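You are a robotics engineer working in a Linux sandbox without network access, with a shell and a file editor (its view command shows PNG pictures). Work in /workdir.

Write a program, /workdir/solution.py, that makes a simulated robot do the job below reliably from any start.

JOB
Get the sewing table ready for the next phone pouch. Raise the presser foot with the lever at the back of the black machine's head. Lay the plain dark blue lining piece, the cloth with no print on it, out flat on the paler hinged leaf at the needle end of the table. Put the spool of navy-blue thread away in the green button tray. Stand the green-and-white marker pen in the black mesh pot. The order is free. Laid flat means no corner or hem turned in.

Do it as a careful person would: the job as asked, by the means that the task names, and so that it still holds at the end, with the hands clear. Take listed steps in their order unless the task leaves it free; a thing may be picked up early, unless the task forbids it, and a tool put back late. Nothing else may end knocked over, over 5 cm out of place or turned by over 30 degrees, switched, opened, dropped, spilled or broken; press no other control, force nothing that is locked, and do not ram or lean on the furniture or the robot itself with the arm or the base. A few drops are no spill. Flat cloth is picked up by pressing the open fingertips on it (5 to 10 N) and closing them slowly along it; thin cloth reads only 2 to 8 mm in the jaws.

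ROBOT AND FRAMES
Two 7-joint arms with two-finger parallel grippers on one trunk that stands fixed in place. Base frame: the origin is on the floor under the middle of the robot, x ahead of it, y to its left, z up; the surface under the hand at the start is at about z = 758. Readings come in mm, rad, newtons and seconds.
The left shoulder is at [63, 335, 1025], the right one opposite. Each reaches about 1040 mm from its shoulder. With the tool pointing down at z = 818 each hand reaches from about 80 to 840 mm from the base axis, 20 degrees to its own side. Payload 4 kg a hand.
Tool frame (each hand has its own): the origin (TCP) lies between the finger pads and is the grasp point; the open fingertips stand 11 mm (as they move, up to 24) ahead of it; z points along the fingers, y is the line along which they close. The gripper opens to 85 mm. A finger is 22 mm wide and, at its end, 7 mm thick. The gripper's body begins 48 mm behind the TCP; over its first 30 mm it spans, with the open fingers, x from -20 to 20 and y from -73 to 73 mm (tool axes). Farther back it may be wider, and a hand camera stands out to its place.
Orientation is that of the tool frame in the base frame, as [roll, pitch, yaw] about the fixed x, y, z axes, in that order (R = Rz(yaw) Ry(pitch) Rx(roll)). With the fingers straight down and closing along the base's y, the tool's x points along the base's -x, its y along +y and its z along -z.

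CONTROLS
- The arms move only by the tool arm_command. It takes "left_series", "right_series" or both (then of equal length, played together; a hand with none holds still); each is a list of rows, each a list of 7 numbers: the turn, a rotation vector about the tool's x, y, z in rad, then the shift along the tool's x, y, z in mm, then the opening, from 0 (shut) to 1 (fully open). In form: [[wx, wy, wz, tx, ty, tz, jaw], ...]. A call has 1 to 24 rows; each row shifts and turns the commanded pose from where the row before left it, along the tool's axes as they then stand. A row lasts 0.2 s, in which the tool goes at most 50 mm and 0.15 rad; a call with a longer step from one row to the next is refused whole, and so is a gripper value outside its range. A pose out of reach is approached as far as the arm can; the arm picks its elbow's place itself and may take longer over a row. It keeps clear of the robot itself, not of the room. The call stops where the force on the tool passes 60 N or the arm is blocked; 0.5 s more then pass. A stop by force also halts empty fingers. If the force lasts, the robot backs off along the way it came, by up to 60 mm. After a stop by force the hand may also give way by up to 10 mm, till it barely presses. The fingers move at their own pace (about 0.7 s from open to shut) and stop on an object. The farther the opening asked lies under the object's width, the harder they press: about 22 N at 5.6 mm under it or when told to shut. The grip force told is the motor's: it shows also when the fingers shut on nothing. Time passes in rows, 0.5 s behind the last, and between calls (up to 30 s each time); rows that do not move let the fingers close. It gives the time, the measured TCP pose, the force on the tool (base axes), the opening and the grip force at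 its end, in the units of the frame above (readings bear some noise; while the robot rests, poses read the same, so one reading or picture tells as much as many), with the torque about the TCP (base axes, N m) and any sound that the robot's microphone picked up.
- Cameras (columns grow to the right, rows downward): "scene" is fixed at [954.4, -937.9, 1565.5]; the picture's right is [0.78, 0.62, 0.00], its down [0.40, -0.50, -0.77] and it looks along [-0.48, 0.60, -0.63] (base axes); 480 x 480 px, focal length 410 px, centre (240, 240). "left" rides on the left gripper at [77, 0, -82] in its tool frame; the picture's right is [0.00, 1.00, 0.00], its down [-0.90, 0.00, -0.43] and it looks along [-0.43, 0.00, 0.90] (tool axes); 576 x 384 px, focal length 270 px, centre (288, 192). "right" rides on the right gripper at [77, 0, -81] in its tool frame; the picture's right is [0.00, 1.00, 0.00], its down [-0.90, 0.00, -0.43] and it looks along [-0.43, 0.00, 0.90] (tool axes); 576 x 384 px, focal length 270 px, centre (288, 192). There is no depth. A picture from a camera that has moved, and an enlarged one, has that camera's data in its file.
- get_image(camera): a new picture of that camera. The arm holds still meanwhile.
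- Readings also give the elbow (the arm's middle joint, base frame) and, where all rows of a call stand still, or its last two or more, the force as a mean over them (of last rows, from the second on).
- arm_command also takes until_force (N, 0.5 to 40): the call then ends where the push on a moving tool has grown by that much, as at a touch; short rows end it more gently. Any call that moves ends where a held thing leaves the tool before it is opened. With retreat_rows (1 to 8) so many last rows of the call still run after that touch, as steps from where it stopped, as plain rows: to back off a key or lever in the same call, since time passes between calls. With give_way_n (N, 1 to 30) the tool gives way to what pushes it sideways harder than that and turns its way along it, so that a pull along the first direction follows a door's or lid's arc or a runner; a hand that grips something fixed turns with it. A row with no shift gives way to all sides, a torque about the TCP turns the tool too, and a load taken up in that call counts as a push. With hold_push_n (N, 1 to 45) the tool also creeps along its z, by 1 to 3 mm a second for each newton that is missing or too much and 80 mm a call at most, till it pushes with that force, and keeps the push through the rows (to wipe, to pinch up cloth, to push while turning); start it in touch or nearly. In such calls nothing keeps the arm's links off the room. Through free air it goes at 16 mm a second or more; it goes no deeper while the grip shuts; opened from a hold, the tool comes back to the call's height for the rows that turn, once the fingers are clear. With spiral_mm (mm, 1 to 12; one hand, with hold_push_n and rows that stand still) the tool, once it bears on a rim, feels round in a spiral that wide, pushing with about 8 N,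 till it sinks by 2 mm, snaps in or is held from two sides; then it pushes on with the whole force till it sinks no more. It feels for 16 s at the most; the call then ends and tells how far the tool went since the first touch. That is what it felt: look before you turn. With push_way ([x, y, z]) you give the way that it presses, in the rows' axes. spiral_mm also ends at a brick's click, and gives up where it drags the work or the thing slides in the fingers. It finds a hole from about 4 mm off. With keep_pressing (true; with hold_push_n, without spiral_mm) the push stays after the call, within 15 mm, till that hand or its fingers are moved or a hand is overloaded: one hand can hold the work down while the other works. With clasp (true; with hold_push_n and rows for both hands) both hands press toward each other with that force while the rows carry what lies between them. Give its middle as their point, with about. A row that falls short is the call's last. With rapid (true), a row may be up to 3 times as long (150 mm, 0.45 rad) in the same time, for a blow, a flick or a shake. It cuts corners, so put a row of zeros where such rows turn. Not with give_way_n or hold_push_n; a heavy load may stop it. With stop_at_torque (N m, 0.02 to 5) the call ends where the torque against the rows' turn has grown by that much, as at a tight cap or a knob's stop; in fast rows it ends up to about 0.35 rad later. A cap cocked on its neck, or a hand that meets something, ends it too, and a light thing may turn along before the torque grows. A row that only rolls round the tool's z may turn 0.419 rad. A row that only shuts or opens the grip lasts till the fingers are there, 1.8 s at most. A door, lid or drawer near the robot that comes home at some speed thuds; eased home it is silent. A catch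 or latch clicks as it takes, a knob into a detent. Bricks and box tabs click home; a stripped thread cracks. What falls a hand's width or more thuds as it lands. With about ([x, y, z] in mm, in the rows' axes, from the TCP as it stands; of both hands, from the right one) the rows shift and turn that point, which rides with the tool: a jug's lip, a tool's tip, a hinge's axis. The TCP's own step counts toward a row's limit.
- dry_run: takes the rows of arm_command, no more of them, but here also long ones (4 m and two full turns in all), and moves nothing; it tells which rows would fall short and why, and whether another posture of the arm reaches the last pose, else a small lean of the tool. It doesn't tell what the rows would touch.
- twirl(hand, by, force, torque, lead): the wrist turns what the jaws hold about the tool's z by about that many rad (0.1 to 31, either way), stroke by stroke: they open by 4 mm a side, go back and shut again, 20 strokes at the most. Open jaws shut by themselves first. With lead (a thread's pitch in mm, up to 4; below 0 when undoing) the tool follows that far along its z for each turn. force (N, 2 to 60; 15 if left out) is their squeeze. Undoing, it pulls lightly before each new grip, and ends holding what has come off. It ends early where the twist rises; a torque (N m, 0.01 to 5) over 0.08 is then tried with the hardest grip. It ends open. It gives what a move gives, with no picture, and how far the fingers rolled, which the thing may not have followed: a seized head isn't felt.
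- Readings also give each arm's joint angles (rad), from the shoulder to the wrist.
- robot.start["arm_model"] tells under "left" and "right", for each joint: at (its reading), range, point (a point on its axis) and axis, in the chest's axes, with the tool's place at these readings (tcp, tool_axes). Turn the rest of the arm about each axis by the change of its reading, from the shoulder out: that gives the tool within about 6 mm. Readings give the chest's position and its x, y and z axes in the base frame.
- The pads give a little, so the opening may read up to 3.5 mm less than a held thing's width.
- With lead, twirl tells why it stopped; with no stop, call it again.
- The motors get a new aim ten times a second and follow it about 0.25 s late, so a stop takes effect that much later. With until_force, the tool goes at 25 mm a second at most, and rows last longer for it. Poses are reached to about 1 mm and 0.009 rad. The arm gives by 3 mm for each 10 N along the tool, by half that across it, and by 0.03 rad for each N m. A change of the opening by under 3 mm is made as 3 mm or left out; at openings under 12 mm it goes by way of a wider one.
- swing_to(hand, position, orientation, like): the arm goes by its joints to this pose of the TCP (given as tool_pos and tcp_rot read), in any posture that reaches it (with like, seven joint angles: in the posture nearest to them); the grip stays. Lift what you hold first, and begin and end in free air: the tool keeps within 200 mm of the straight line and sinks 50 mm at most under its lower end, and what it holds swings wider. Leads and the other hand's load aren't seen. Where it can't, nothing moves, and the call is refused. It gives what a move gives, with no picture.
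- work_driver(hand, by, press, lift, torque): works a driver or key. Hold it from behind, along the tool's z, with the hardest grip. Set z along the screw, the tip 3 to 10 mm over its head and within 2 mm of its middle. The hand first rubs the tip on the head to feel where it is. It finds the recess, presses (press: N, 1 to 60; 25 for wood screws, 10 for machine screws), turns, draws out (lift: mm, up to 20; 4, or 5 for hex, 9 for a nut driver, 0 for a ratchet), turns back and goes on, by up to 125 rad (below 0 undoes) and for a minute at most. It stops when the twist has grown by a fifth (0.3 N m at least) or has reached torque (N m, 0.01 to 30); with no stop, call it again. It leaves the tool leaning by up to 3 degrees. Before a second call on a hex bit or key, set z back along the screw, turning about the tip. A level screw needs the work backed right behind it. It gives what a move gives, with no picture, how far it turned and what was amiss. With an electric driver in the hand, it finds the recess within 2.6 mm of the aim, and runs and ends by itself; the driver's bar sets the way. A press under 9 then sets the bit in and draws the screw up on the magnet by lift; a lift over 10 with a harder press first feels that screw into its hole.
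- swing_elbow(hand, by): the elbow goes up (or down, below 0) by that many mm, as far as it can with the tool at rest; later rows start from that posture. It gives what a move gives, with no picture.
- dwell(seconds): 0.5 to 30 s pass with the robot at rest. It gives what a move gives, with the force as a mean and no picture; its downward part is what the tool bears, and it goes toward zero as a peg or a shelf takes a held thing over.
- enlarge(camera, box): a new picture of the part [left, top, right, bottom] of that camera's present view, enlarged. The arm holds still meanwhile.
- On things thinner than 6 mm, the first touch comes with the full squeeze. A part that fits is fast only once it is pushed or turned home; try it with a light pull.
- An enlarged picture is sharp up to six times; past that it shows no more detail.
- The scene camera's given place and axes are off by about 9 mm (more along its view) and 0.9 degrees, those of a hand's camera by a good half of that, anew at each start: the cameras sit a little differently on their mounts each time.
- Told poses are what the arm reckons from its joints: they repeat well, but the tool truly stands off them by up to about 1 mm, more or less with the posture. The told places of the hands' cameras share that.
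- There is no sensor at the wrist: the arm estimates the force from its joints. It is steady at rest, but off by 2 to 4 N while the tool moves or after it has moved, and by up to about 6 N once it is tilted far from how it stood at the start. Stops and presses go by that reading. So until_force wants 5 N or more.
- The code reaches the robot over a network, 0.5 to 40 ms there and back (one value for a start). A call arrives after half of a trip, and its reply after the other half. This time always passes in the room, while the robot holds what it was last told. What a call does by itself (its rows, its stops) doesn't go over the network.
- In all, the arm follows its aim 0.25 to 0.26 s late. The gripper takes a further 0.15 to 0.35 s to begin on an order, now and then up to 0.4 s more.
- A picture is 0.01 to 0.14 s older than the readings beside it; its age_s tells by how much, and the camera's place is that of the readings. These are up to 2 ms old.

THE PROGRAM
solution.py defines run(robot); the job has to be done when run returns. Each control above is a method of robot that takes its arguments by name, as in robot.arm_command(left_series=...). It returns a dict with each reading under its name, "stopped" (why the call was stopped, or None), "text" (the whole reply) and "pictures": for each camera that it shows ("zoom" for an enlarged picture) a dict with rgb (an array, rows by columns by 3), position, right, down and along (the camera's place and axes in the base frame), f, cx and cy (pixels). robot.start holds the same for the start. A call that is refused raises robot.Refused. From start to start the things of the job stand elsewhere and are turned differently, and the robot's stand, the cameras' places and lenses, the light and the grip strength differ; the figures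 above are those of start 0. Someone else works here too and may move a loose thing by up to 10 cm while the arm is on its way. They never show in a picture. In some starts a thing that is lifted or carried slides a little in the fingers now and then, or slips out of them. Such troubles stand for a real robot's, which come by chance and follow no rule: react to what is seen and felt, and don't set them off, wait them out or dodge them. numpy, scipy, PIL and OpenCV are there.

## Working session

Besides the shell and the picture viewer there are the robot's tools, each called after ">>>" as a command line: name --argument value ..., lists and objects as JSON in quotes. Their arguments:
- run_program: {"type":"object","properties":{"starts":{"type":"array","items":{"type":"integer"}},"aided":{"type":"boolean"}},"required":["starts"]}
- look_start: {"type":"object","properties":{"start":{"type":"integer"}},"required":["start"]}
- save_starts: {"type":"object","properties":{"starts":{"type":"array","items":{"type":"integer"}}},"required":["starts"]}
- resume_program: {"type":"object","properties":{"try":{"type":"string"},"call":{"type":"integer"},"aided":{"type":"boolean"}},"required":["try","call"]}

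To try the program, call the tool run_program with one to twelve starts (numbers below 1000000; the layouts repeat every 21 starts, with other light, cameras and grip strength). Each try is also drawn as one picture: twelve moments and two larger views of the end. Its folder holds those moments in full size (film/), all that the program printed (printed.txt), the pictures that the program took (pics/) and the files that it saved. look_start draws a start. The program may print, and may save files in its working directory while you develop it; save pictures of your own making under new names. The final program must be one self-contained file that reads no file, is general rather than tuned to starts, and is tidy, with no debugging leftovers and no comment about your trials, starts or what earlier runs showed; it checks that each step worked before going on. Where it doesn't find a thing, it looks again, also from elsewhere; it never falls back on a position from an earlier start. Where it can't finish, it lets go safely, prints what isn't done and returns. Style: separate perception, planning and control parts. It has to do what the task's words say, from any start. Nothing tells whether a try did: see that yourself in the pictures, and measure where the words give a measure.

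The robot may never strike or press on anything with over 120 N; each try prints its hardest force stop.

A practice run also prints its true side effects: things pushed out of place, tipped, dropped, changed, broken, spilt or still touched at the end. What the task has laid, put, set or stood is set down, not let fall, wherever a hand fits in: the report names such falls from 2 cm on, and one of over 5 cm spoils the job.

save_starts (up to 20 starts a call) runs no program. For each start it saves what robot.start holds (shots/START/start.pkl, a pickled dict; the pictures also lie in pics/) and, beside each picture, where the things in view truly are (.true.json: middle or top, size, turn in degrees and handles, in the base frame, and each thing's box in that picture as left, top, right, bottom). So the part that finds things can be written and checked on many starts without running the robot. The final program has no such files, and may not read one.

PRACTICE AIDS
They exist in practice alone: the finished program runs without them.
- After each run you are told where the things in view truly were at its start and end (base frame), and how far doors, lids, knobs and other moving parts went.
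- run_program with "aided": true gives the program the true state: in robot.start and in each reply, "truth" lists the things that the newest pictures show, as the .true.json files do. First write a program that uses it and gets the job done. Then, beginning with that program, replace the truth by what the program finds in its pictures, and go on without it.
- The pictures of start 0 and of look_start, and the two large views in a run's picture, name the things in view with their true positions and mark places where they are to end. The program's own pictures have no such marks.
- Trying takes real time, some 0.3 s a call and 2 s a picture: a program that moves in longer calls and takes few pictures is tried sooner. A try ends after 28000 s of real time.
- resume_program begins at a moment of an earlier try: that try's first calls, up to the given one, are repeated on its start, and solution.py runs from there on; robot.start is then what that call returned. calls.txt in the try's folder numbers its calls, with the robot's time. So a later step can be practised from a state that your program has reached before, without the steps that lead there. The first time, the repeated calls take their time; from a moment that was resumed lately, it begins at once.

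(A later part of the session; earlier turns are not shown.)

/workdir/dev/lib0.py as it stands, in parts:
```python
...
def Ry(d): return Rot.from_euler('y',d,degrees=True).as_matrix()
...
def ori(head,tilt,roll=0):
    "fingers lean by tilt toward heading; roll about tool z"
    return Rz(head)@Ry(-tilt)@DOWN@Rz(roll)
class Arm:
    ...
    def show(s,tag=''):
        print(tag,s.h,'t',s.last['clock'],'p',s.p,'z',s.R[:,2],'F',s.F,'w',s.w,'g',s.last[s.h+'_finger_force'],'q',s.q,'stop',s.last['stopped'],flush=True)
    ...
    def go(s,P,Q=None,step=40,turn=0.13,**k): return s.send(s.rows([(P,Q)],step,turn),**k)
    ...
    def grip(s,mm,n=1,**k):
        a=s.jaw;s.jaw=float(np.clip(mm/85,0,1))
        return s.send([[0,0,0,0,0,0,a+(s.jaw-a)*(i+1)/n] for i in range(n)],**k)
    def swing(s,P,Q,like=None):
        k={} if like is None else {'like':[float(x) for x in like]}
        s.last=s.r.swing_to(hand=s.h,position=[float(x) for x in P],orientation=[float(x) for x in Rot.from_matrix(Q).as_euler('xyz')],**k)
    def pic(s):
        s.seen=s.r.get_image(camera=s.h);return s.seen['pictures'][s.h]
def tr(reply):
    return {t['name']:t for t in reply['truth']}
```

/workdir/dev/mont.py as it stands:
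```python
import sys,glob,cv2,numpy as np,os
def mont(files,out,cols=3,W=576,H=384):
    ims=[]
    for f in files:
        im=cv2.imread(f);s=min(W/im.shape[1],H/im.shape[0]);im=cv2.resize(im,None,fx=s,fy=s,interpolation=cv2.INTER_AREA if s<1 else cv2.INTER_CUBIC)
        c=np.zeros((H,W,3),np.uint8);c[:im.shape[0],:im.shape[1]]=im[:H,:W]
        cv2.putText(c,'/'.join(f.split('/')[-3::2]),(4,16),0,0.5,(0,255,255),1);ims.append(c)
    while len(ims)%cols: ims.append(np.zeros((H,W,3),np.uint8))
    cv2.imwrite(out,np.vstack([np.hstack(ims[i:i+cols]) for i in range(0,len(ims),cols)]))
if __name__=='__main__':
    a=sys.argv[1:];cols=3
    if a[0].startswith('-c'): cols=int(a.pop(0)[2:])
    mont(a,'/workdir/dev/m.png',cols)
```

View /workdir/dev/m.png

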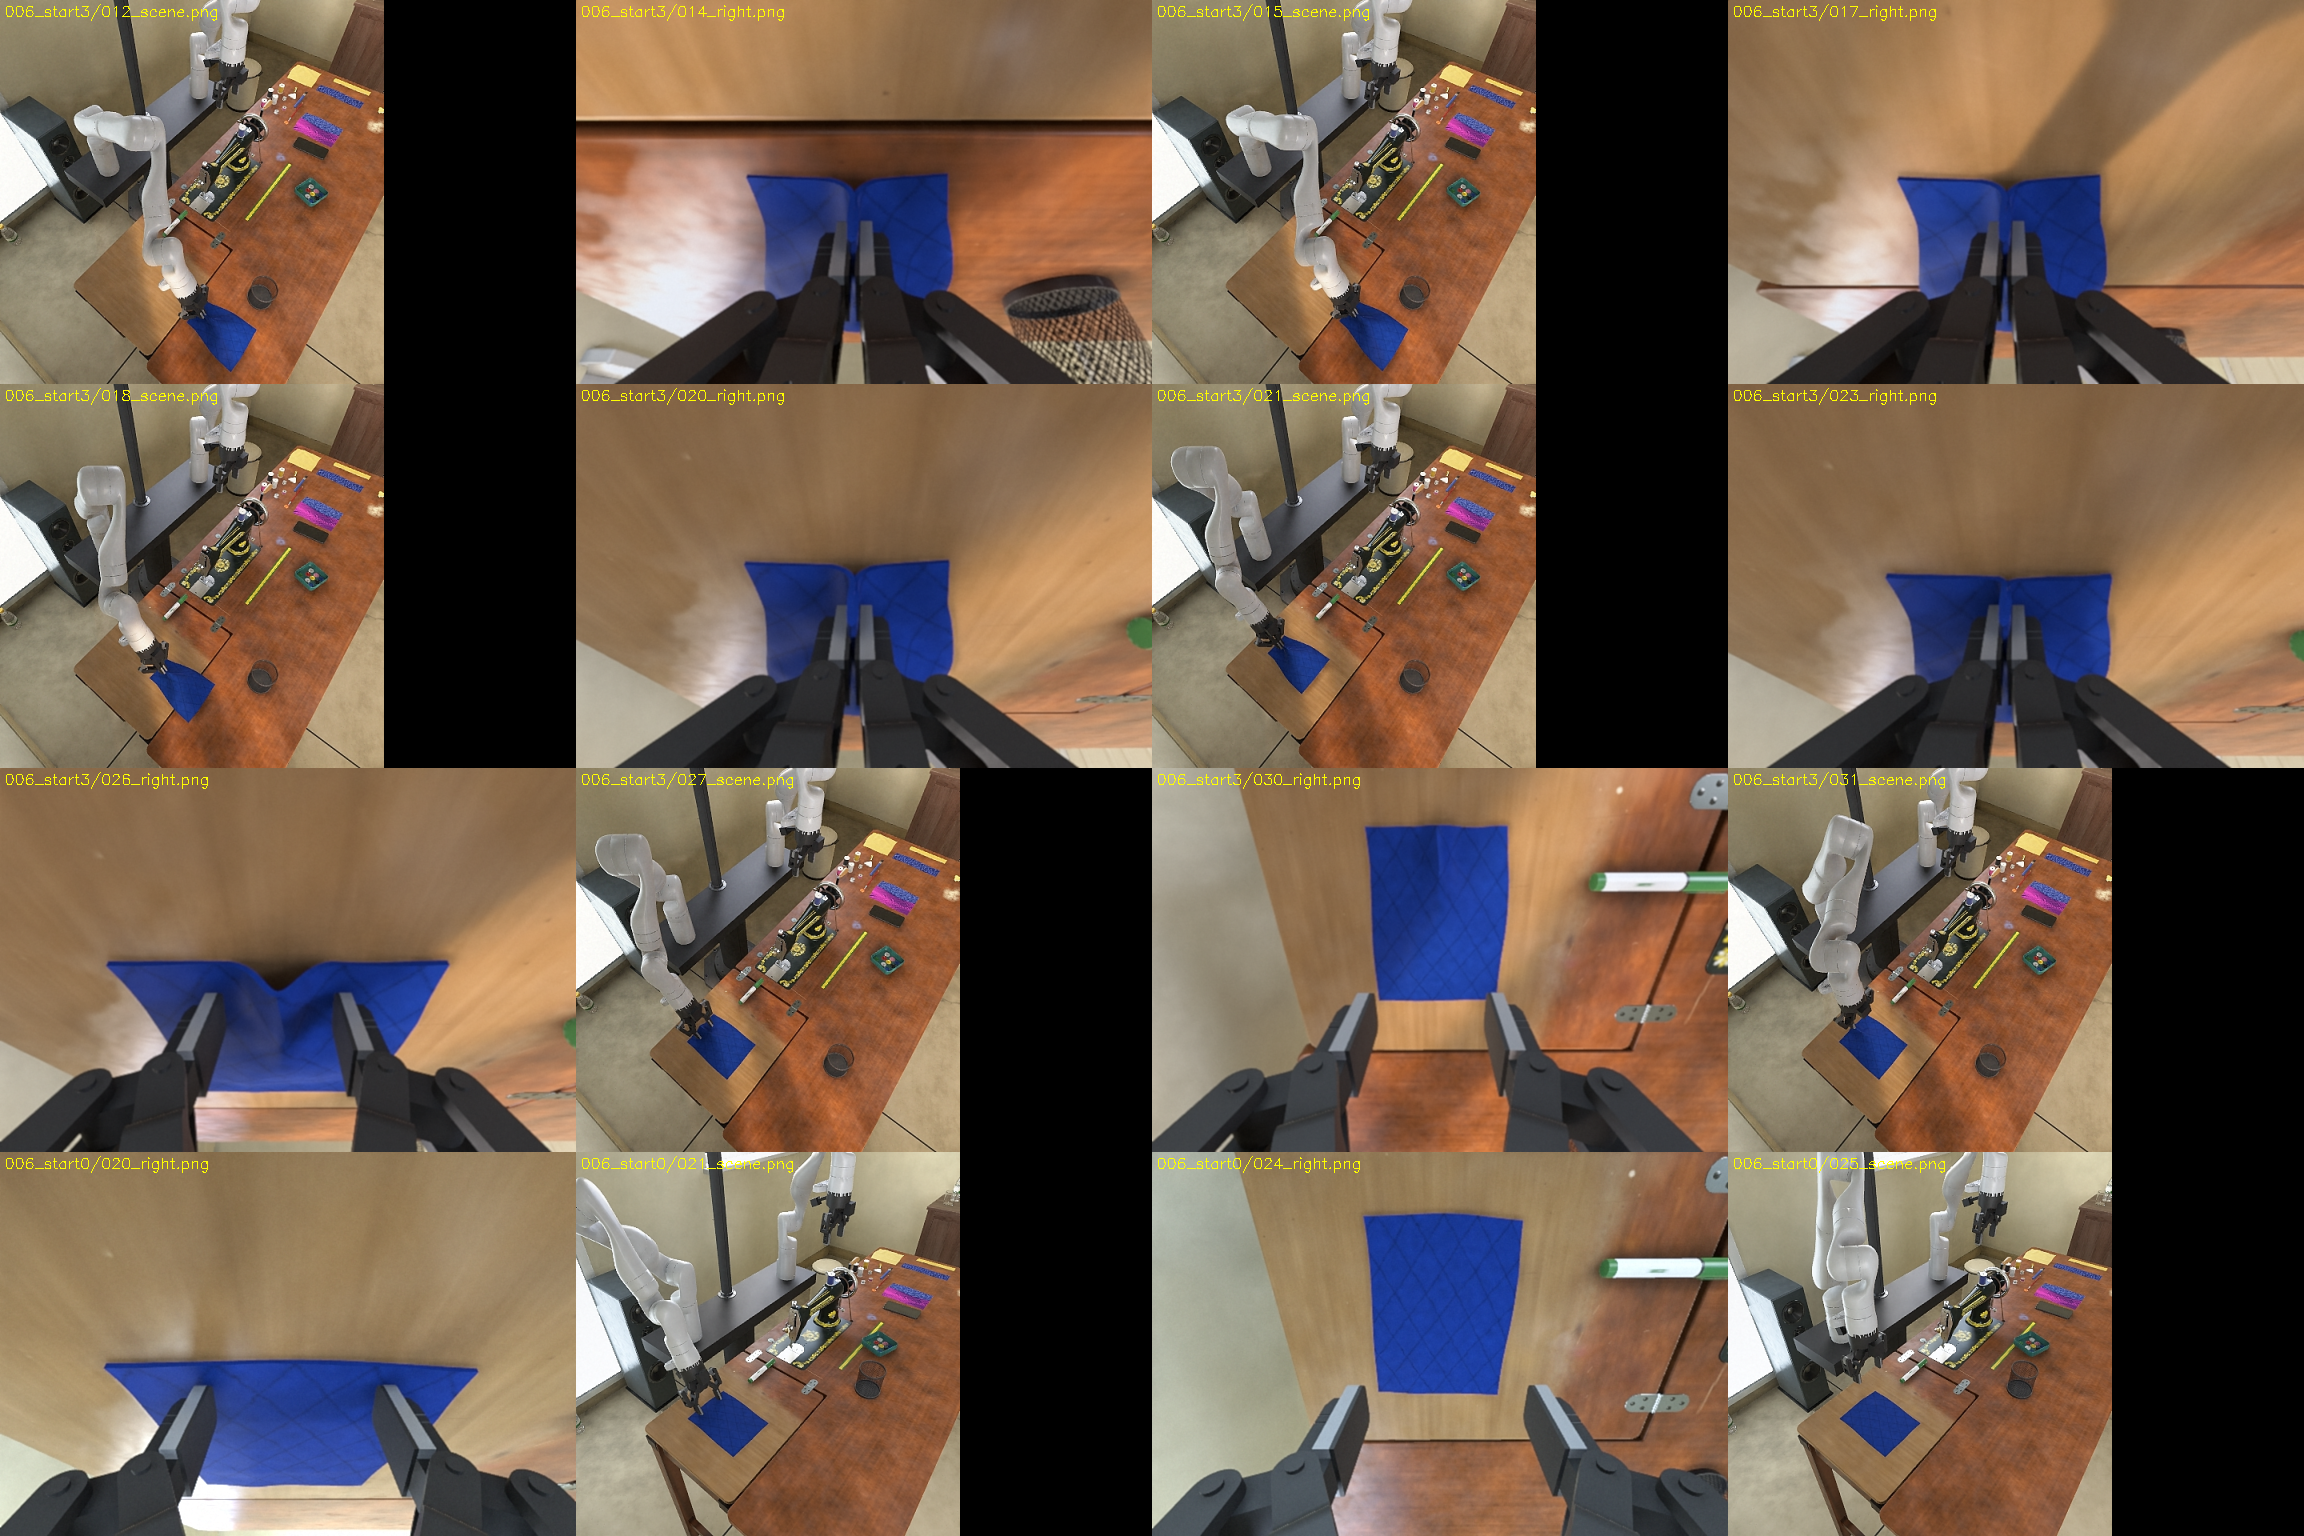

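```bash
cd /workdir/dev; python3 -c "
import numpy as np
B=np.array([[676,79],[697,71],[686,49],[652,55],[678,104],[705,94],[721,64],[707,35],[729,87]],float)-[689,69]
a=np.radians(161);R=np.array([[np.cos(a),-np.sin(a)],[np.sin(a),np.cos(a)]]);B=B@R;print(B.round(0))
g=np.mgrid[-45:46,-45:46].reshape(2,-1).T
d=np.minimum(np.linalg.norm(g[:,None]-B,axis=2).min(1)-10.5,46-np.abs(g).max(1))
for k in range(4):
    i=d.argmax();print(g[i],d[i]);d[np.linalg.norm(g-g[i],axis=1)<25]=-9
"
cat > e4.py <<'E'
def st(robot,tag,names):
    r=robot.get_image(camera='scene');T=tr(r)
    for n in names: print(tag,n,T.get(n))
def run(robot):
    L,R=Arm(robot,'left'),Arm(robot,'right')
    T=tr(robot.start);sp=np.array(T['navy thread spool']['centre']);tray=np.array(T['button tray']['centre']);pen=np.array(T['marker pen']['centre']);pot=np.array(T['pen pot']['centre'])
    O=ori(-30,35,180)
    g=sp+[0,0,10]-O[:,2]*8
    L.swing(g-O[:,2]*60+[0,0,60],O,like=[0.5,0.3,0,1.5,0,0.8,0]);L.show();print(L.last['text'])
    L.pic();L.grip(46)
    L.go(g-O[:,2]*50,O);L.pic();L.go(g,O,step=8,until_force=6);L.show();L.pic()
    L.grip(0,6);L.grip(0);L.show();L.pic()
    for k in range(3):
        L.go(L.p+[0,0,20],O,step=5);L.show();st(robot,'up',['navy thread spool'])
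    L.pic()
    d=tray-sp;d[2]=0
    L.go(L.p+d,O,step=25);L.show();L.pic()
    L.go(L.p+[0,0,-200],O,step=25);L.show();L.pic();st(robot,'over',['navy thread spool'])
    L.go(L.p+[0,0,-60],O,step=3,until_force=5);L.show();L.pic();st(robot,'down',['navy thread spool'])
    L.grip(40,4);L.show();L.go(L.p+[0,0,100],O,step=15);L.pic();print([t for t in L.seen['truth'] if 'button' in t['name'] or 'spool' in t['name']])
    L.go([450,350,1100],ori(0,20,180));L.show()
    # pen
    O=ori(90,30,0)
    g=pen+[0,-45,0]+[0,0,17]
    R.go([430,-450,1000]);R.show()
    R.go(g+[0,0,100],O);R.show();R.pic();R.grip(45)
    R.go(g+[0,0,15],O);R.go(g+[0,0,-10],O,step=3,until_force=5);R.show();R.pic()
    R.go(R.p+[0,0,5],O);R.grip(0,6);R.grip(0);R.show();R.pic()
    R.go(R.p+[0,0,60],O,step=10);R.show();R.pic();st(robot,'up',['marker pen'])
    R.go([560,-400,950],ori(-90,10,180));R.show()
    R.go([600,-400,1000],ori(-45,45,180));R.show()
    O=ori(10,60,180)
    R.go([pot[0],pot[1],1010],O);R.show();R.pic();st(robot,'over',['marker pen','pen pot'])
    c=np.array(tr(R.seen)['marker pen']['centre']);d=pot-c;d[2]=0
    R.go(R.p+d+[0,0,-100],O,step=15);R.show();R.pic()
    R.go(R.p+[0,0,-60],O,step=3,until_force=5);R.show();R.pic();st(robot,'down',['marker pen','pen pot'])
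    R.grip(35,6);R.show();R.pic();st(robot,'open',['marker pen','pen pot'])
    R.go(R.p-O[:,2]*80,O,step=15);R.pic();st(robot,'end',['marker pen','pen pot'])
E
cat lib0.py e4.py > ../solution.py
```

```text
[[ 16.  -5.]
 [ -7.  -4.]
 [ -4.  20.]
 [ 30.  25.]
 [ 22. -30.]
 [ -7. -29.]
 [-32.  -6.]
 [-28.  26.]
 [-32. -30.]]
[35  4] 11.0
[11 35] 10.565384964356753
[-20   9] 8.298935904146198
[-14  38] 7.82143528229944
```

>>> run_program --starts '[1]' --aided true

```text
start 1: the program ran to its end; ended at 69 s after 59 calls; force stops 0; side effects: none; picture: runs/007_start1/film.png
truly, at the start (base frame, mm): presser foot lever middle [399.0, -147.0, 839.0], turned to -0.0 degrees (shut 0.0, open 80.0); quilted lining piece middle [788.0, -528.0, 759.0], its own corners [[884.0, -609.0, 758.0], [892.0, -461.0, 758.0], [694.0, -450.0, 759.0], [687.0, -598.0, 759.0]], 100% lying open; table leaf top top [480.0, -550.0, 758.0], turned 90.0 degrees; navy thread spool middle [450.0, 68.0, 968.0], turned 90.0 degrees; button tray middle [843.0, -107.0, 771.0], turned 115.0 degrees; marker pen middle [430.0, -320.0, 767.0], turned 90.0 degrees; pen pot middle [848.0, -331.0, 807.0], turned 31.0 degrees; winder spindle middle [462.0, 108.0, 950.0], turned to 0.0 degrees (shut 0.0, open 360.0); bobbin winder lever middle [419.0, 112.0, 954.0], turned to 0.0 degrees (shut 0.0, open 50.0); foot pressure screw middle [433.0, -146.0, 956.0], turned to 0.0 degrees (shut -180.0, open 180.0); thread take-up lever middle [450.0, -163.0, 920.0], slid to -0.0 (shut -35.0, open 12.0); hand wheel middle [450.0, 169.0, 903.0], turned to -0.0 degrees (shut 0.0, open 360.0); hand crank middle [450.0, 248.0, 956.0], turned to -0.0 degrees (shut 0.0, open 360.0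); needle bar middle [446.0, -149.0, 865.0], slid to 7.7 (shut -3.0, open 29.0); thread tension dial middle [431.0, -172.0, 861.0], turned to 0.0 degrees (shut -120.0, open 120.0); presser foot middle [434.0, -150.0, 816.0], slid to -0.0 (shut 0.0, open 10.0)
truly, at the end (base frame, mm): quilted lining piece middle [788.0, -528.0, 759.0], its own corners [[884.0, -609.0, 758.0], [892.0, -461.0, 758.0], [694.0, -450.0, 759.0], [687.0, -598.0, 759.0]], 100% lying open; table leaf top top [480.0, -550.0, 758.0], turned 90.0 degrees; navy thread spool middle [819.0, -99.0, 786.0], turned 88.0 degrees; button tray middle [843.0, -107.0, 771.0], turned 115.0 degrees; marker pen middle [847.0, -331.0, 830.0], turned -57.0 degrees; pen pot middle [848.0, -331.0, 807.0], turned 31.0 degrees; hand crank middle [450.0, 248.0, 956.0], turned to -0.0 degrees (shut 0.0, open 360.0); button middle [831.0, -144.0, 764.0], turned -28.0 degrees; hand wheel middle [450.0, 169.0, 903.0], turned to -0.0 degrees (shut 0.0, open 360.0); button middle [861.0, -133.0, 764.0], turned -139.0 degrees; button middle [826.0, -119.0, 764.0], turned 9.0 degrees; bobbin winder lever middle [419.0, 112.0, 954.0], turned to 0.0 degrees (shut 0.0, open 50.0); button middle [850.0, -112.0, 764.0], turned -102.0 degrees; button middle [883.0, -123.0, 764.0], turned 110.0 degrees; button middle [806.0, -89.0, 764.0], turned 45.0 degrees; button middle [841.0, -91.0, 764.0], turned -65.0 degrees
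truly, parts that move: presser foot lever turns from 0 (shut) to 80 (open) degrees: -0 at the start, -0 to -0 on the way, -0 at the end; winder spindle turns from 0 (shut) to 360 (open) degrees: 0 at the start, 0 to 0 on the way, 0 at the end; bobbin winder lever turns from 0 (shut) to 50 (open) degrees: 0 at the start, 0 to 0 on the way, 0 at the end; foot pressure screw turns from -180 (shut) to 180 (open) degrees: 0 at the start, 0 to 0 on the way, 0 at the end; thread take-up lever slides from -35 (shut) to 12 (open) mm: -0 at the start, -0 to -0 on the way, -0 at the end; hand wheel turns from 0 (shut) to 360 (open) degrees: -0 at the start, -0 to -0 on the way, -0 at the end; hand crank turns from 0 (shut) to 360 (open) degrees: -0 at the start, -0 to -0 on the way, -0 at the end; needle bar slides from -3 (shut) to 29 (open) mm: 7.7 at the start, 7.7 to 7.7 on the way, 7.7 at the end
e
up marker pen {'name': 'marker pen', 'centre': [430.0, -320.0, 827.0], 'size': [135.0, 20.0, 18.0], 'yaw': 91.0, 'tilt': 1, 'foot_top_z': [818.0, 837.0]}
 right t 55.2 p [ 561.  -399.4  950.2] z [-0.003 -0.179 -0.984] F [-1.4  0.9 -1.9] w 16.8 g 26.0 q [ 0.197  0.552  0.368  1.471 -0.012  1.131 -1.445] stop None
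 right t 57.3 p [ 600.6 -399.5  999.6] z [ 0.507 -0.496 -0.705] F [-0.9  2.6 -2.3] w 16.8 g 25.6 q [ 0.658  0.4    0.599  1.911  0.829  0.534 -1.587] stop None
 right t 59.4 p [ 848.  -332.1 1009.8] z [ 0.851  0.146 -0.504] F [ 0.5  1.3 -3.7] w 16.8 g 25.3 q [ 0.237  0.744  0.567  1.503  1.26  -0.525 -1.379] stop None
over marker pen {'name': 'marker pen', 'centre': [867.0, -328.0, 964.0], 'size': [135.0, 20.0, 18.0], 'yaw': -89.0, 'tilt': 90, 'foot_top_z': [896.0, 1032.0]}
over pen pot {'name': 'pen pot', 'centre': [848.0, -331.0, 807.0], 'size': [80.0, 80.0, 98.0], 'yaw': 31.0, 'tilt': 0, 'foot_top_z': [758.0, 856.0]}
 right t 61.4 p [ 828.8 -335.2  909.1] z [ 0.855  0.15  -0.497] F [ 2.1  0.2 -2. ] w 16.8 g 25.6 q [ 0.264  0.901  0.613  1.653  0.826 -0.693 -0.988] stop None
 right t 65.0 p [ 829.5 -335.3  874.8] z [ 0.856  0.149 -0.495] F [ 0.9  1.2 -2.1] w 16.8 g 25.1 q [ 0.267  0.976  0.62   1.656  0.733 -0.744 -0.923] stop stopped in row 15 (right hand): the force on the tool changed by as much as was asked; the commanded pose now lies on the row's line, as far along as the tool got
down marker pen {'name': 'marker pen', 'centre': [849.0, -331.0, 830.0], 'size': [135.0, 20.0, 18.0], 'yaw': -93.0, 'tilt': 90, 'foot_top_z': [762.0, 897.0]}
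down pen pot {'name': 'pen pot', 'centre': [848.0, -331.0, 807.0], 'size': [80.0, 80.0, 98.0], 'yaw': 31.0, 'tilt': 0, 'foot_top_z': [758.0, 856.0]}
 right t 67.1 p [ 829.  -335.2  874.2] z [ 0.852  0.147 -0.502] F [ 1.5  1.7 -2.4] w 35.6 g 0.0 q [ 0.269  0.974  0.62   1.655  0.742 -0.735 -0.927] stop None
open marker pen {'name': 'marker pen', 'centre': [847.0, -331.0, 830.0], 'size': [135.0, 20.0, 18.0], 'yaw': -21.0, 'tilt': 90, 'foot_top_z': [762.0, 897.0]}
open pen pot {'name': 'pen pot', 'centre': [848.0, -331.0, 807.0], 'size': [80.0, 80.0, 98.0], 'yaw': 31.0, 'tilt': 0, 'foot_top_z': [758.0, 856.0]}
end marker pen {'name': 'marker pen', 'centre': [847.0, -331.0, 830.0], 'size': [135.0, 20.0, 18.0], 'yaw': -57.0, 'tilt': 90, 'foot_top_z': [762.0, 897.0]}
end pen pot {'name': 'pen pot', 'centre': [848.0, -331.0, 807.0], 'size': [80.0, 80.0, 98.0], 'yaw': 31.0, 'tilt': 0, 'foot_top_z': [758.0, 856.0]}
```

```bash
cd /workdir/dev; grep -v -E "^(left_|right_|chest|clock)" ../runs/007_start1/printed.txt | cut -c1-330 | head -34; python3 mont.py -c4 $(ls ../runs/007_start1/pics/*_left.png | tail -n +2) $(ls ../runs/007_start1/pics/*_right.png | tail -n +2)
```

```text
 left t 8.1 p [ 416.6   87.3 1093.9] z [ 0.494 -0.286 -0.821] F [ 1.1 -1.2  0.3] w 85.1 g 0.0 q [ 0.278 -0.103 -0.323  1.974  0.026  0.66  -0.096] stop None
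 left t 13.0 p [446.5  69.9 984.5] z [ 0.495 -0.29  -0.819] F [ 1.4 -0.7 -0.4] w 46.5 g 0.2 q [ 0.339  0.134 -0.319  2.15   0.4    0.276 -0.464] stop None
 left t 16.3 p [446.5  69.9 984.6] z [ 0.495 -0.29  -0.819] F [ 1.5 -0.9 -0.4] w 26.4 g 27.8 q [ 0.339  0.134 -0.319  2.15   0.398  0.276 -0.463] stop None
 left t 17.6 p [ 445.8   69.8 1004. ] z [ 0.496 -0.285 -0.82 ] F [ 0.8 -1.3 -1.7] w 26.4 g 27.4 q [ 0.302  0.101 -0.358  2.11   0.316  0.347 -0.389] stop None
up navy thread spool {'name': 'navy thread spool', 'centre': [449.0, 67.0, 988.0], 'size': [28.0, 28.0, 43.0], 'yaw': 90.0, 'tilt': 0, 'foot_top_z': [966.0, 1009.0]}
 left t 18.9 p [ 446.1   69.9 1024.3] z [ 0.496 -0.285 -0.82 ] F [ 2.  -1.9 -1.7] w 26.4 g 27.5 q [ 0.272  0.07  -0.379  2.065  0.237  0.415 -0.309] stop None
up navy thread spool {'name': 'navy thread spool', 'centre': [449.0, 67.0, 1008.0], 'size': [28.0, 28.0, 43.0], 'yaw': 90.0, 'tilt': 0, 'foot_top_z': [986.0, 1029.0]}
 left t 20.3 p [ 446.2   69.9 1044.8] z [ 0.496 -0.285 -0.82 ] F [ 1.5 -0.7 -1.8] w 26.4 g 26.8 q [ 0.257  0.04  -0.386  2.019  0.175  0.485 -0.246] stop None
up navy thread spool {'name': 'navy thread spool', 'centre': [449.0, 67.0, 1028.0], 'size': [28.0, 28.0, 43.0], 'yaw': 90.0, 'tilt': 0, 'foot_top_z': [1007.0, 1050.0]}
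 left t 24.6 p [ 811.1  -92.8 1045.6] z [ 0.502 -0.29  -0.814] F [ 0.6 -2.2 -0.3] w 26.4 g 27.4 q [ 0.503  1.176 -0.295  0.045  0.286  1.302  0.009] stop None
 left t 26.9 p [811.6 -92.6 846.4] z [ 0.499 -0.295 -0.815] F [1.1 0.6 0.8] w 26.4 g 27.5 q [ 0.45   1.161 -0.178  0.73   0.211  0.646 -0.075] stop None
over navy thread spool {'name': 'navy thread spool', 'centre': [815.0, -96.0, 830.0], 'size': [28.0, 28.0, 43.0], 'yaw': 89.0, 'tilt': 0, 'foot_top_z': [809.0, 852.0]}
 left t 30.9 p [811.7 -93.  803.7] z [ 0.494 -0.284 -0.822] F [ 1.6 -0.9  1.6] w 26.4 g 27.5 q [ 0.461  1.218 -0.159  0.73   0.213  0.595 -0.093] stop stopped in row 17 (left hand): the force on the tool changed by as much as was asked; the commanded pose now lies on the row's line, as far along as the tool got
down navy thread spool {'name': 'navy thread spool', 'centre': [815.0, -96.0, 787.0], 'size': [28.0, 28.0, 43.0], 'yaw': 90.0, 'tilt': 0, 'foot_top_z': [765.0, 808.0]}
 left t 33.1 p [811.6 -93.2 803.6] z [ 0.494 -0.284 -0.822] F [ 1.7 -1.1  1.1] w 40.3 g 0.0 q [ 0.461  1.218 -0.157  0.731  0.213  0.595 -0.093] stop None
[{'name': 'navy thread spool', 'centre': [819.0, -99.0, 786.0], 'size': [28.0, 28.0, 43.0], 'yaw': 88.0, 'tilt': 14, 'foot_top_z': [761.0, 812.0]}, {'name': 'button tray', 'centre': [843.0, -107.0, 771.0], 'size': [100.0, 100.0, 26.0], 'yaw': 115.0, 'tilt': 0, 'foot_top_z': [758.0, 784.0]}, {'name': 'button', 'centre': [806.0, -
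 left t 39.0 p [ 450.8  351.3 1099.2] z [ 0.344 -0.001 -0.939] F [ 1.6 -2.3 -0.5] w 40.3 g 0.1 q [-0.059 -0.058  0.017  1.805 -0.03   1.045  0.087] stop None
 right t 40.3 p [ 429.8 -449.6  999.5] z [-0.004 -0.002 -1.   ] F [-1.1 -1.  -2.5] w 85.1 g 0.0 q [ 0.07   0.251  0.487  1.747 -0.124  1.176 -2.688] stop None
 right t 43.5 p [ 430.9 -365.7  884.5] z [ 0.004  0.503 -0.864] F [-0.5 -2.5 -0.9] w 85.1 g 0.0 q [-0.431  0.522  0.07   1.908 -0.576  1.061 -0.698] stop None
 right t 48.1 p [ 429.4 -365.7  782.3] z [-0.002  0.499 -0.867] F [-0.4 -1.1  0.7] w 45.2 g 0.3 q [-0.459  0.738  0.026  1.969 -0.674  0.82  -0.527] stop stopped in row 9 (right hand): the force on the tool changed by as much as was asked; the commanded pose now lies on the row's line, as far along as the tool got
 right t 51.7 p [ 429.6 -365.5  787. ] z [ 0.003  0.502 -0.865] F [ 0.  -0.8 -1.8] w 16.8 g 25.0 q [-0.463  0.728  0.026  1.972 -0.675  0.827 -0.529] stop None
 right t 53.4 p [ 428.5 -365.5  847.3] z [ 0.003  0.5   -0.866] F [ 0.  -1.1 -3. ] w 16.8 g 25.5 q [-0.435  0.592  0.063  1.946 -0.613  0.967 -0.635] stop None
up marker pen {'name': 'marker pen', 'centre': [430.0, -320.0, 827.0], 'size': [135.0, 20.0, 18.0], 'yaw': 91.0, 'tilt': 1, 'foot_top_z': [818.0, 837.0]}
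 right t 55.2 p [ 561.  -399.4  950.2] z [-0.003 -0.179 -0.984] F [-1.4  0.9 -1.9] w 16.8 g 26.0 q [ 0.197  0.552  0.368  1.471 -0.012  1.131 -1.445] stop None
 right t 57.3 p [ 600.6 -399.5  999.6] z [ 0.507 -0.496 -0.705] F [-0.9  2.6 -2.3] w 16.8 g 25.6 q [ 0.658  0.4    0.599  1.911  0.829  0.534 -1.587] stop None
 right t 59.4 p [ 848.  -332.1 1009.8] z [ 0.851  0.146 -0.504] F [ 0.5  1.3 -3.7] w 16.8 g 25.3 q [ 0.237  0.744  0.567  1.503  1.26  -0.525 -1.379] stop None
over marker pen {'name': 'marker pen', 'centre': [867.0, -328.0, 964.0], 'size': [135.0, 20.0, 18.0], 'yaw': -89.0, 'tilt': 90, 'foot_top_z': [896.0, 1032.0]}
over pen pot {'name': 'pen pot', 'centre': [848.0, -331.0, 807.0], 'size': [80.0, 80.0, 98.0], 'yaw': 31.0, 'tilt': 0, 'foot_top_z': [758.0, 856.0]}
 right t 61.4 p [ 828.8 -335.2  909.1] z [ 0.855  0.15  -0.497] F [ 2.1  0.2 -2. ] w 16.8 g 25.6 q [ 0.264  0.901  0.613  1.653  0.826 -0.693 -0.988] stop None
 right t 65.0 p [ 829.5 -335.3  874.8] z [ 0.856  0.149 -0.495] F [ 0.9  1.2 -2.1] w 16.8 g 25.1 q [ 0.267  0.976  0.62   1.656  0.733 -0.744 -0.923] stop stopped in row 15 (right hand): the force on the tool changed by as much as was asked; the commanded pose now lies on the row's line, as far along as the tool got
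down marker pen {'name': 'marker pen', 'centre': [849.0, -331.0, 830.0], 'size': [135.0, 20.0, 18.0], 'yaw': -93.0, 'tilt': 90, 'foot_top_z': [762.0, 897.0]}
down pen pot {'name': 'pen pot', 'centre': [848.0, -331.0, 807.0], 'size': [80.0, 80.0, 98.0], 'yaw': 31.0, 'tilt': 0, 'foot_top_z': [758.0, 856.0]}
 right t 67.1 p [ 829.  -335.2  874.2] z [ 0.852  0.147 -0.502] F [ 1.5  1.7 -2.4] w 35.6 g 0.0 q [ 0.269  0.974  0.62   1.655  0.742 -0.735 -0.927] stop None
open marker pen {'name': 'marker pen', 'centre': [847.0, -331.0, 830.0], 'size': [135.0, 20.0, 18.0], 'yaw': -21.0, 'tilt': 90, 'foot_top_z': [762.0, 897.0]}
```

View /workdir/dev/m.png

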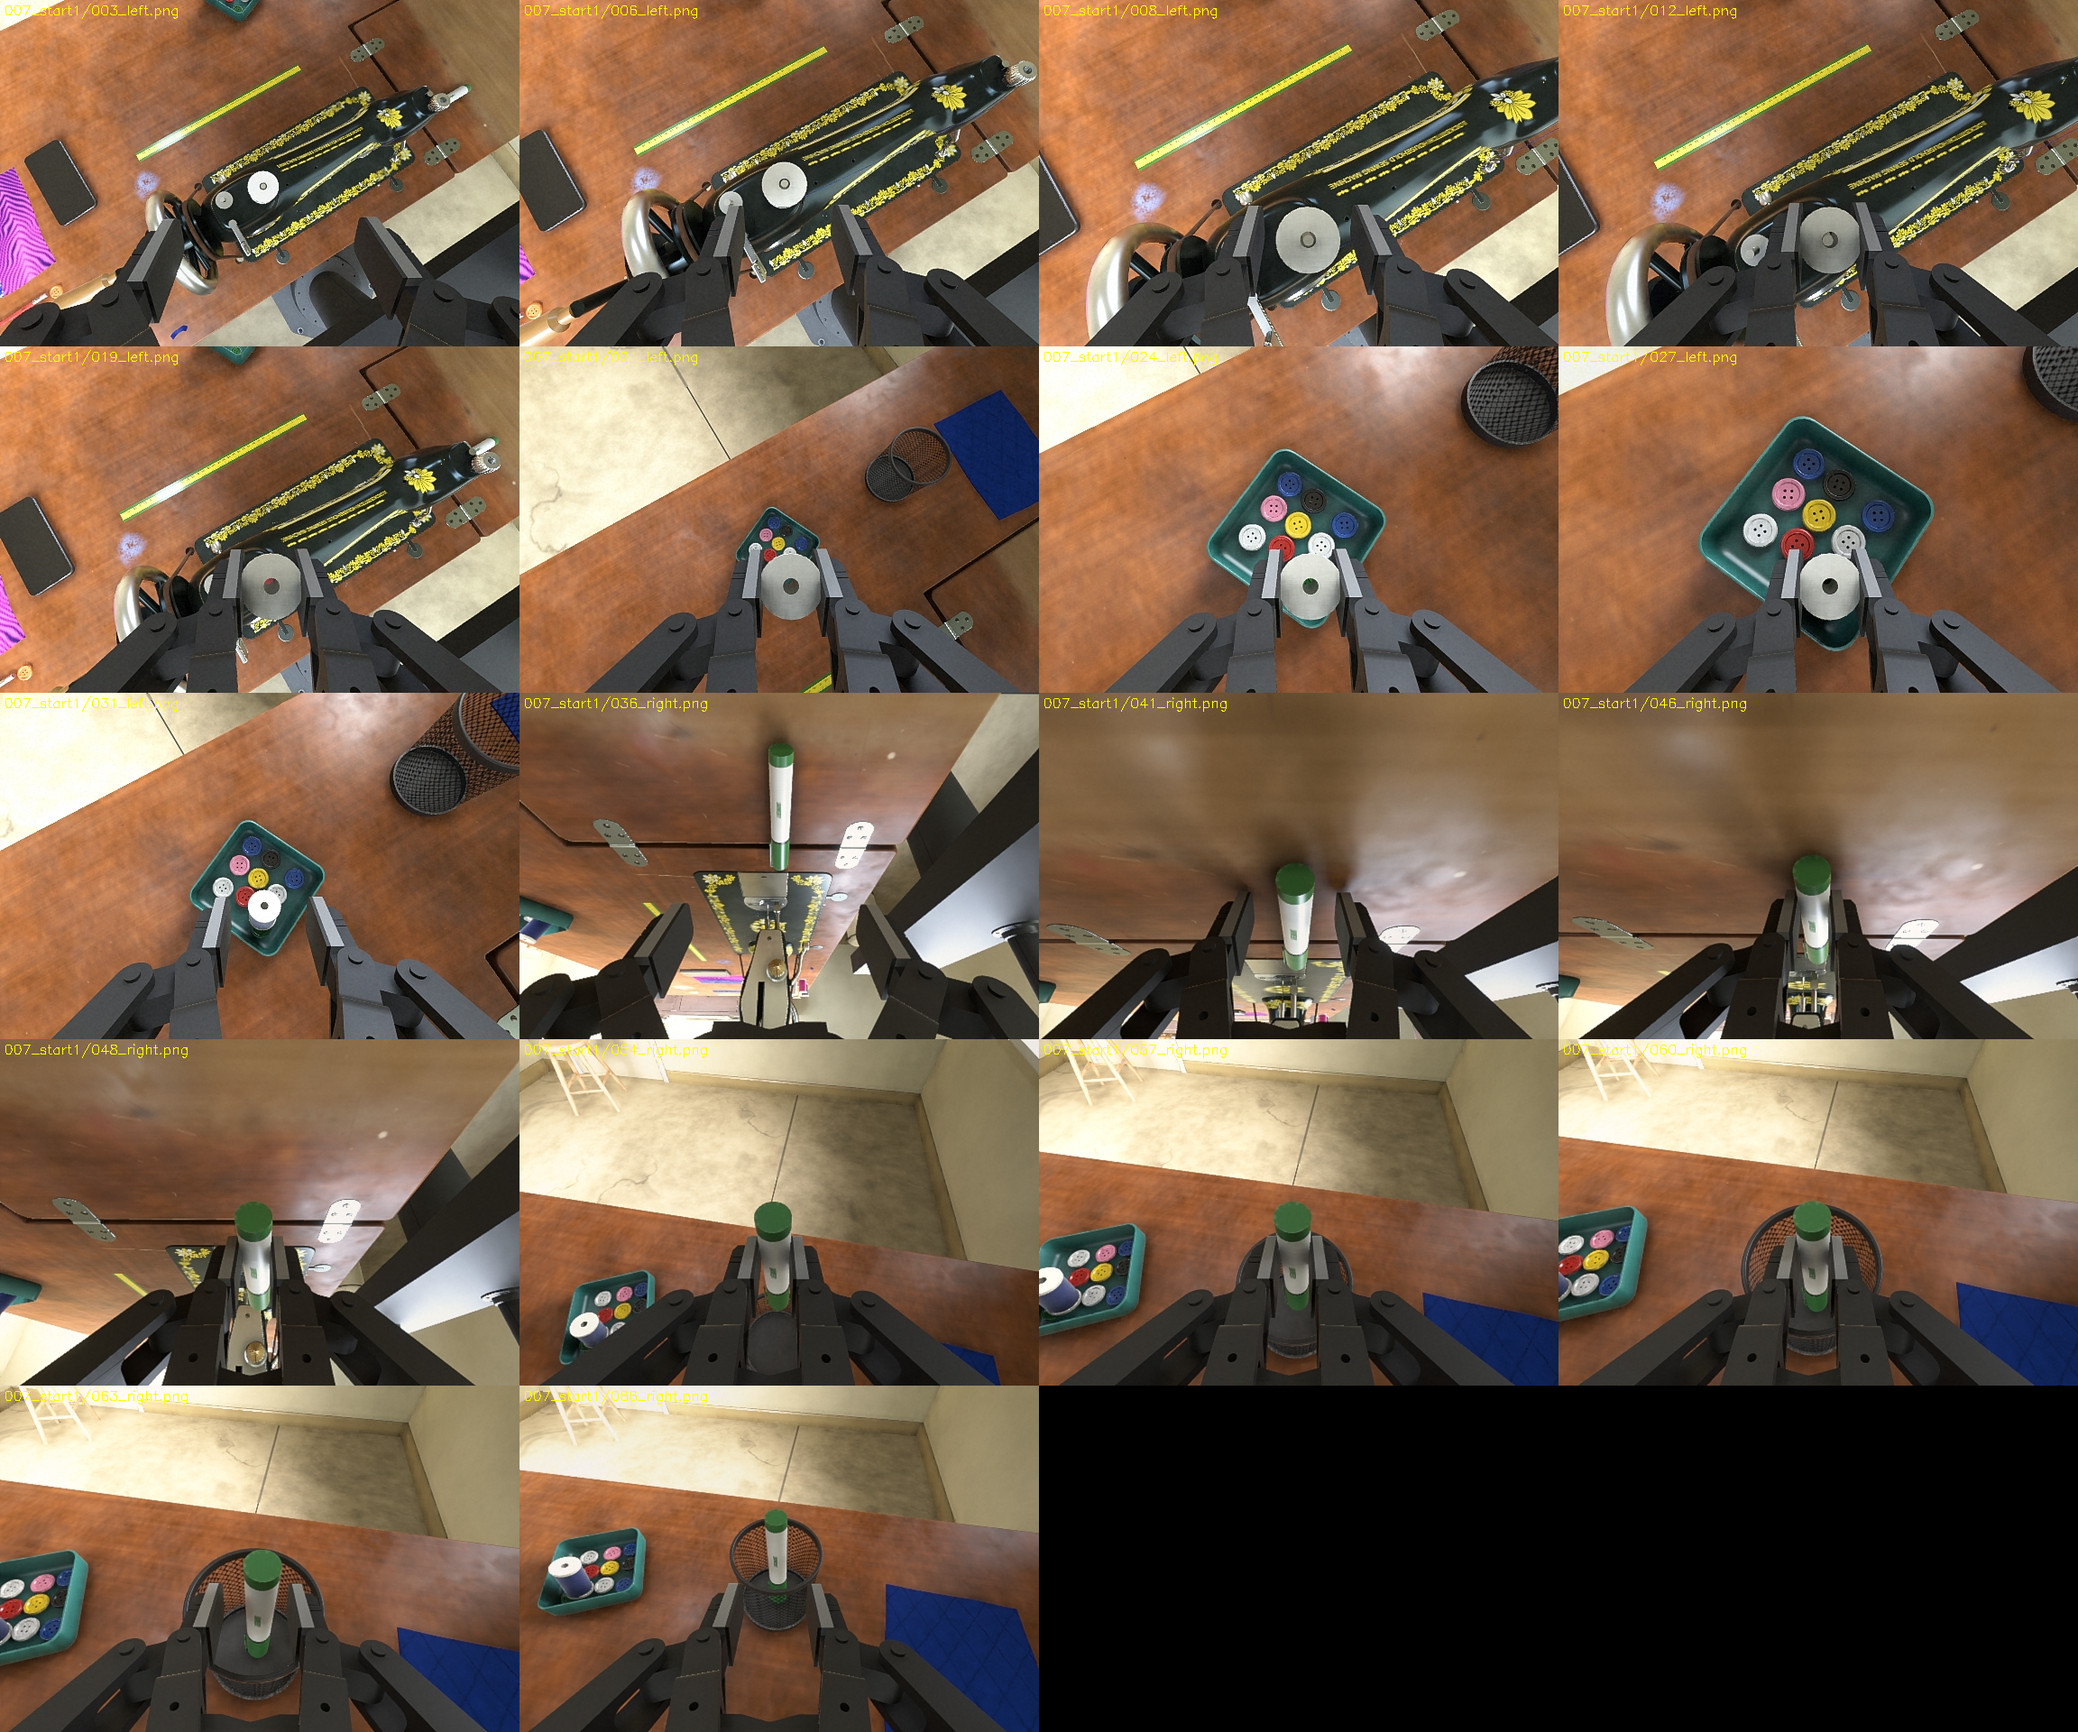

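View /workdir/runs/007_start1/film.png

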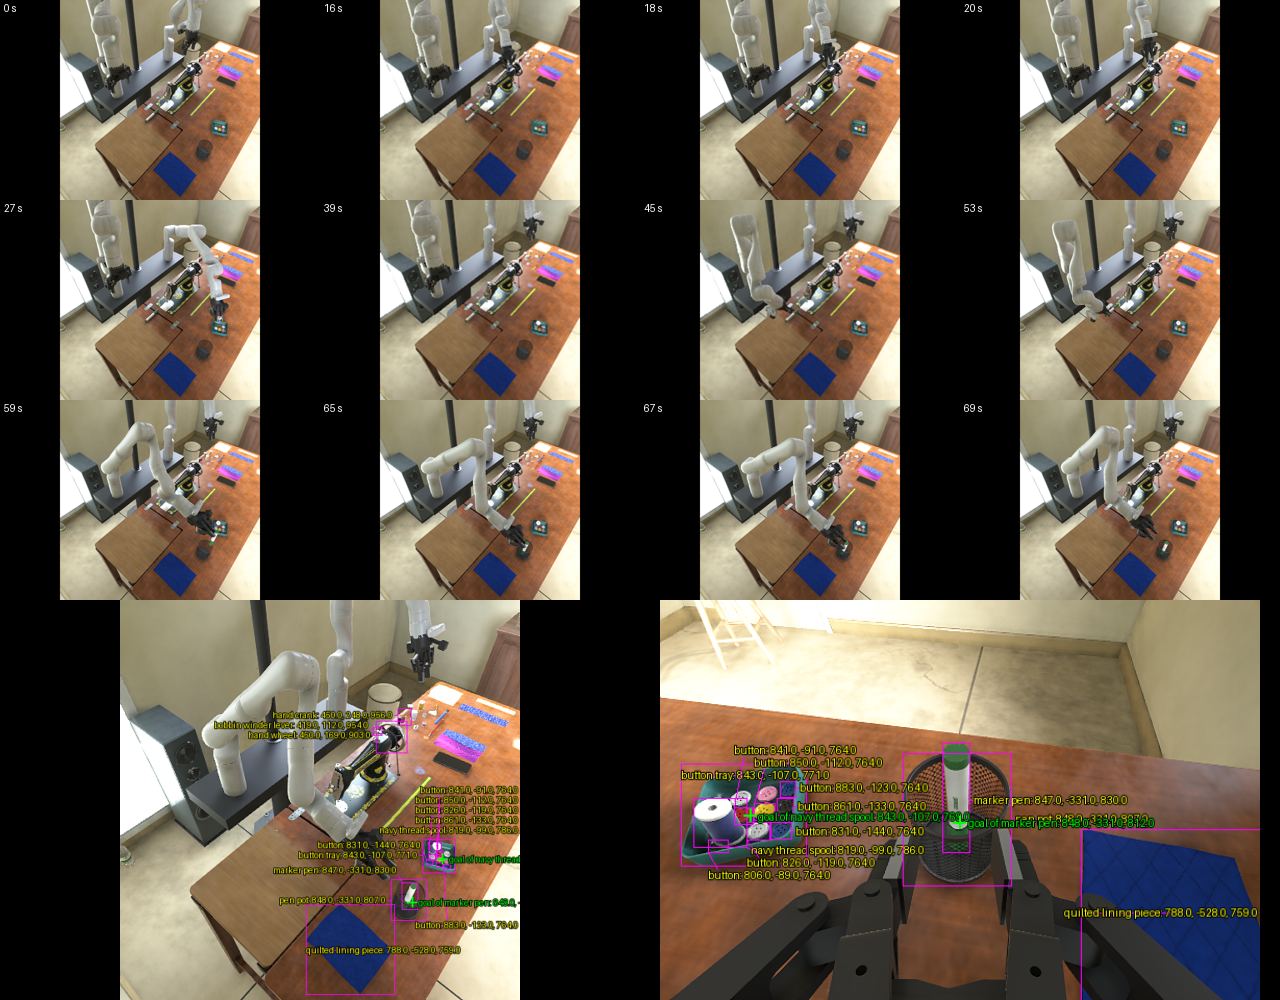

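```bash
cd /workdir/dev; cat > e5.py <<'E'
def look(T,R,d,row=150):
    c=np.array([77,0,-81.]);al=np.array([-.431,0,.902]);dn=np.array([-.902,0,-.431])
    ray=al+dn*(row-192)/270;ray/=np.linalg.norm(ray)
    return np.array(T)-R@ray*d-R@c
def run(robot):
    L,R=Arm(robot,'left'),Arm(robot,'right')
    T=tr(robot.start);M=np.array(T['navy thread spool']['centre'])*[1,1,0]+[0,-68,758]
    out=[]
    def shot(A,t,O,d,like):
        p=look(M+t,O,d)
        try: A.swing(p,O,like=like)
        except robot.Refused as e: print('refused',e);return
        A.show();pic=A.pic();out.append((A.h,pic,A.p,A.R,A.seen['truth']))
    R.swing([380,-600,1150],ori(-30,10,90),like=[-0.5,0.2,0,1.5,0,1.2,-1.5]);R.show()
    shot(L,[-40,-20,0],ori(0,0,0),470,[0.6,0.3,0,1.3,0,1.5,2.4])
    shot(L,[0,0,0],ori(-90,0,0)@Ry(0),470,[0.6,0.3,0,1.3,0,1.5,-2.2])
    shot(L,[0,0,0],ori(90,0,0),470,[0.6,0.3,0,1.3,0,1.5,0.9])
    shot(L,[40,0,0],ori(-30,5,180),470,[0.6,0.3,0,1.3,0,1.5,0])
    shot(L,[0,-30,0],ori(-40,40,180),500,[0.6,0,0,1.8,0,0.8,0])
    shot(L,[300,50,0],ori(-20,35,180),450,[0.6,0.3,0,1.3,0,0.8,0])
    L.swing([380,450,1150],ori(20,10,180),like=[-0.3,0.2,0,1.5,0,1.2,0]);L.show()
    shot(R,[0,-230,0],ori(90,0,0),450,[0,0.3,0,1.3,0,1.5,-1.5])
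    shot(R,[40,-230,0],ori(0,5,180),450,[0,0.3,0,1.3,0,1.5,0])
    shot(R,[0,-230,0],ori(-90,0,0),450,[0,0.3,0,1.3,0,1.5,1.5])
    shot(R,[20,-200,0],ori(30,40,180),480,[0,0,0,1.8,0,0.8,0])
    shot(R,[300,-250,0],ori(10,35,180),450,[0,0.3,0,1.3,0,0.8,0])
    shot(R,[200,-520,0],ori(-15,30,180),450,[0,0.3,0,1.3,0,0.8,0])
    pickle.dump((robot.start,out),open('views.pkl','wb'))
    if abs(M[0]-450)<1 and abs(M[1])<1:
        r=robot.dry_run(right_series=[[0,0,0,0,0,-50,1],[0,0,0,0,0,900,1]]);print(r)
        r=robot.dry_run(right_series=[[0,0,0,0,0,-50,1],[0,0,3,0,0,0,1],[0,0,3,0,0,0,1]]);print(r)
        r=robot.dry_run(right_series=[[0,0,0,0,0,-50,1]]);print(r)
        R.swing([500,-350,1050],ori(0,0,180));R.show()
        O=ori(-90,115,180);L.swing(look([500,-350,1150],O,400,170),O);L.show();L.pic()
        R.go(R.p,ori(90,0,180));L.pic()
        R.grip(20);L.pic()
E
cat lib0.py e5.py > ../solution.py
```

```text
(no output)
```

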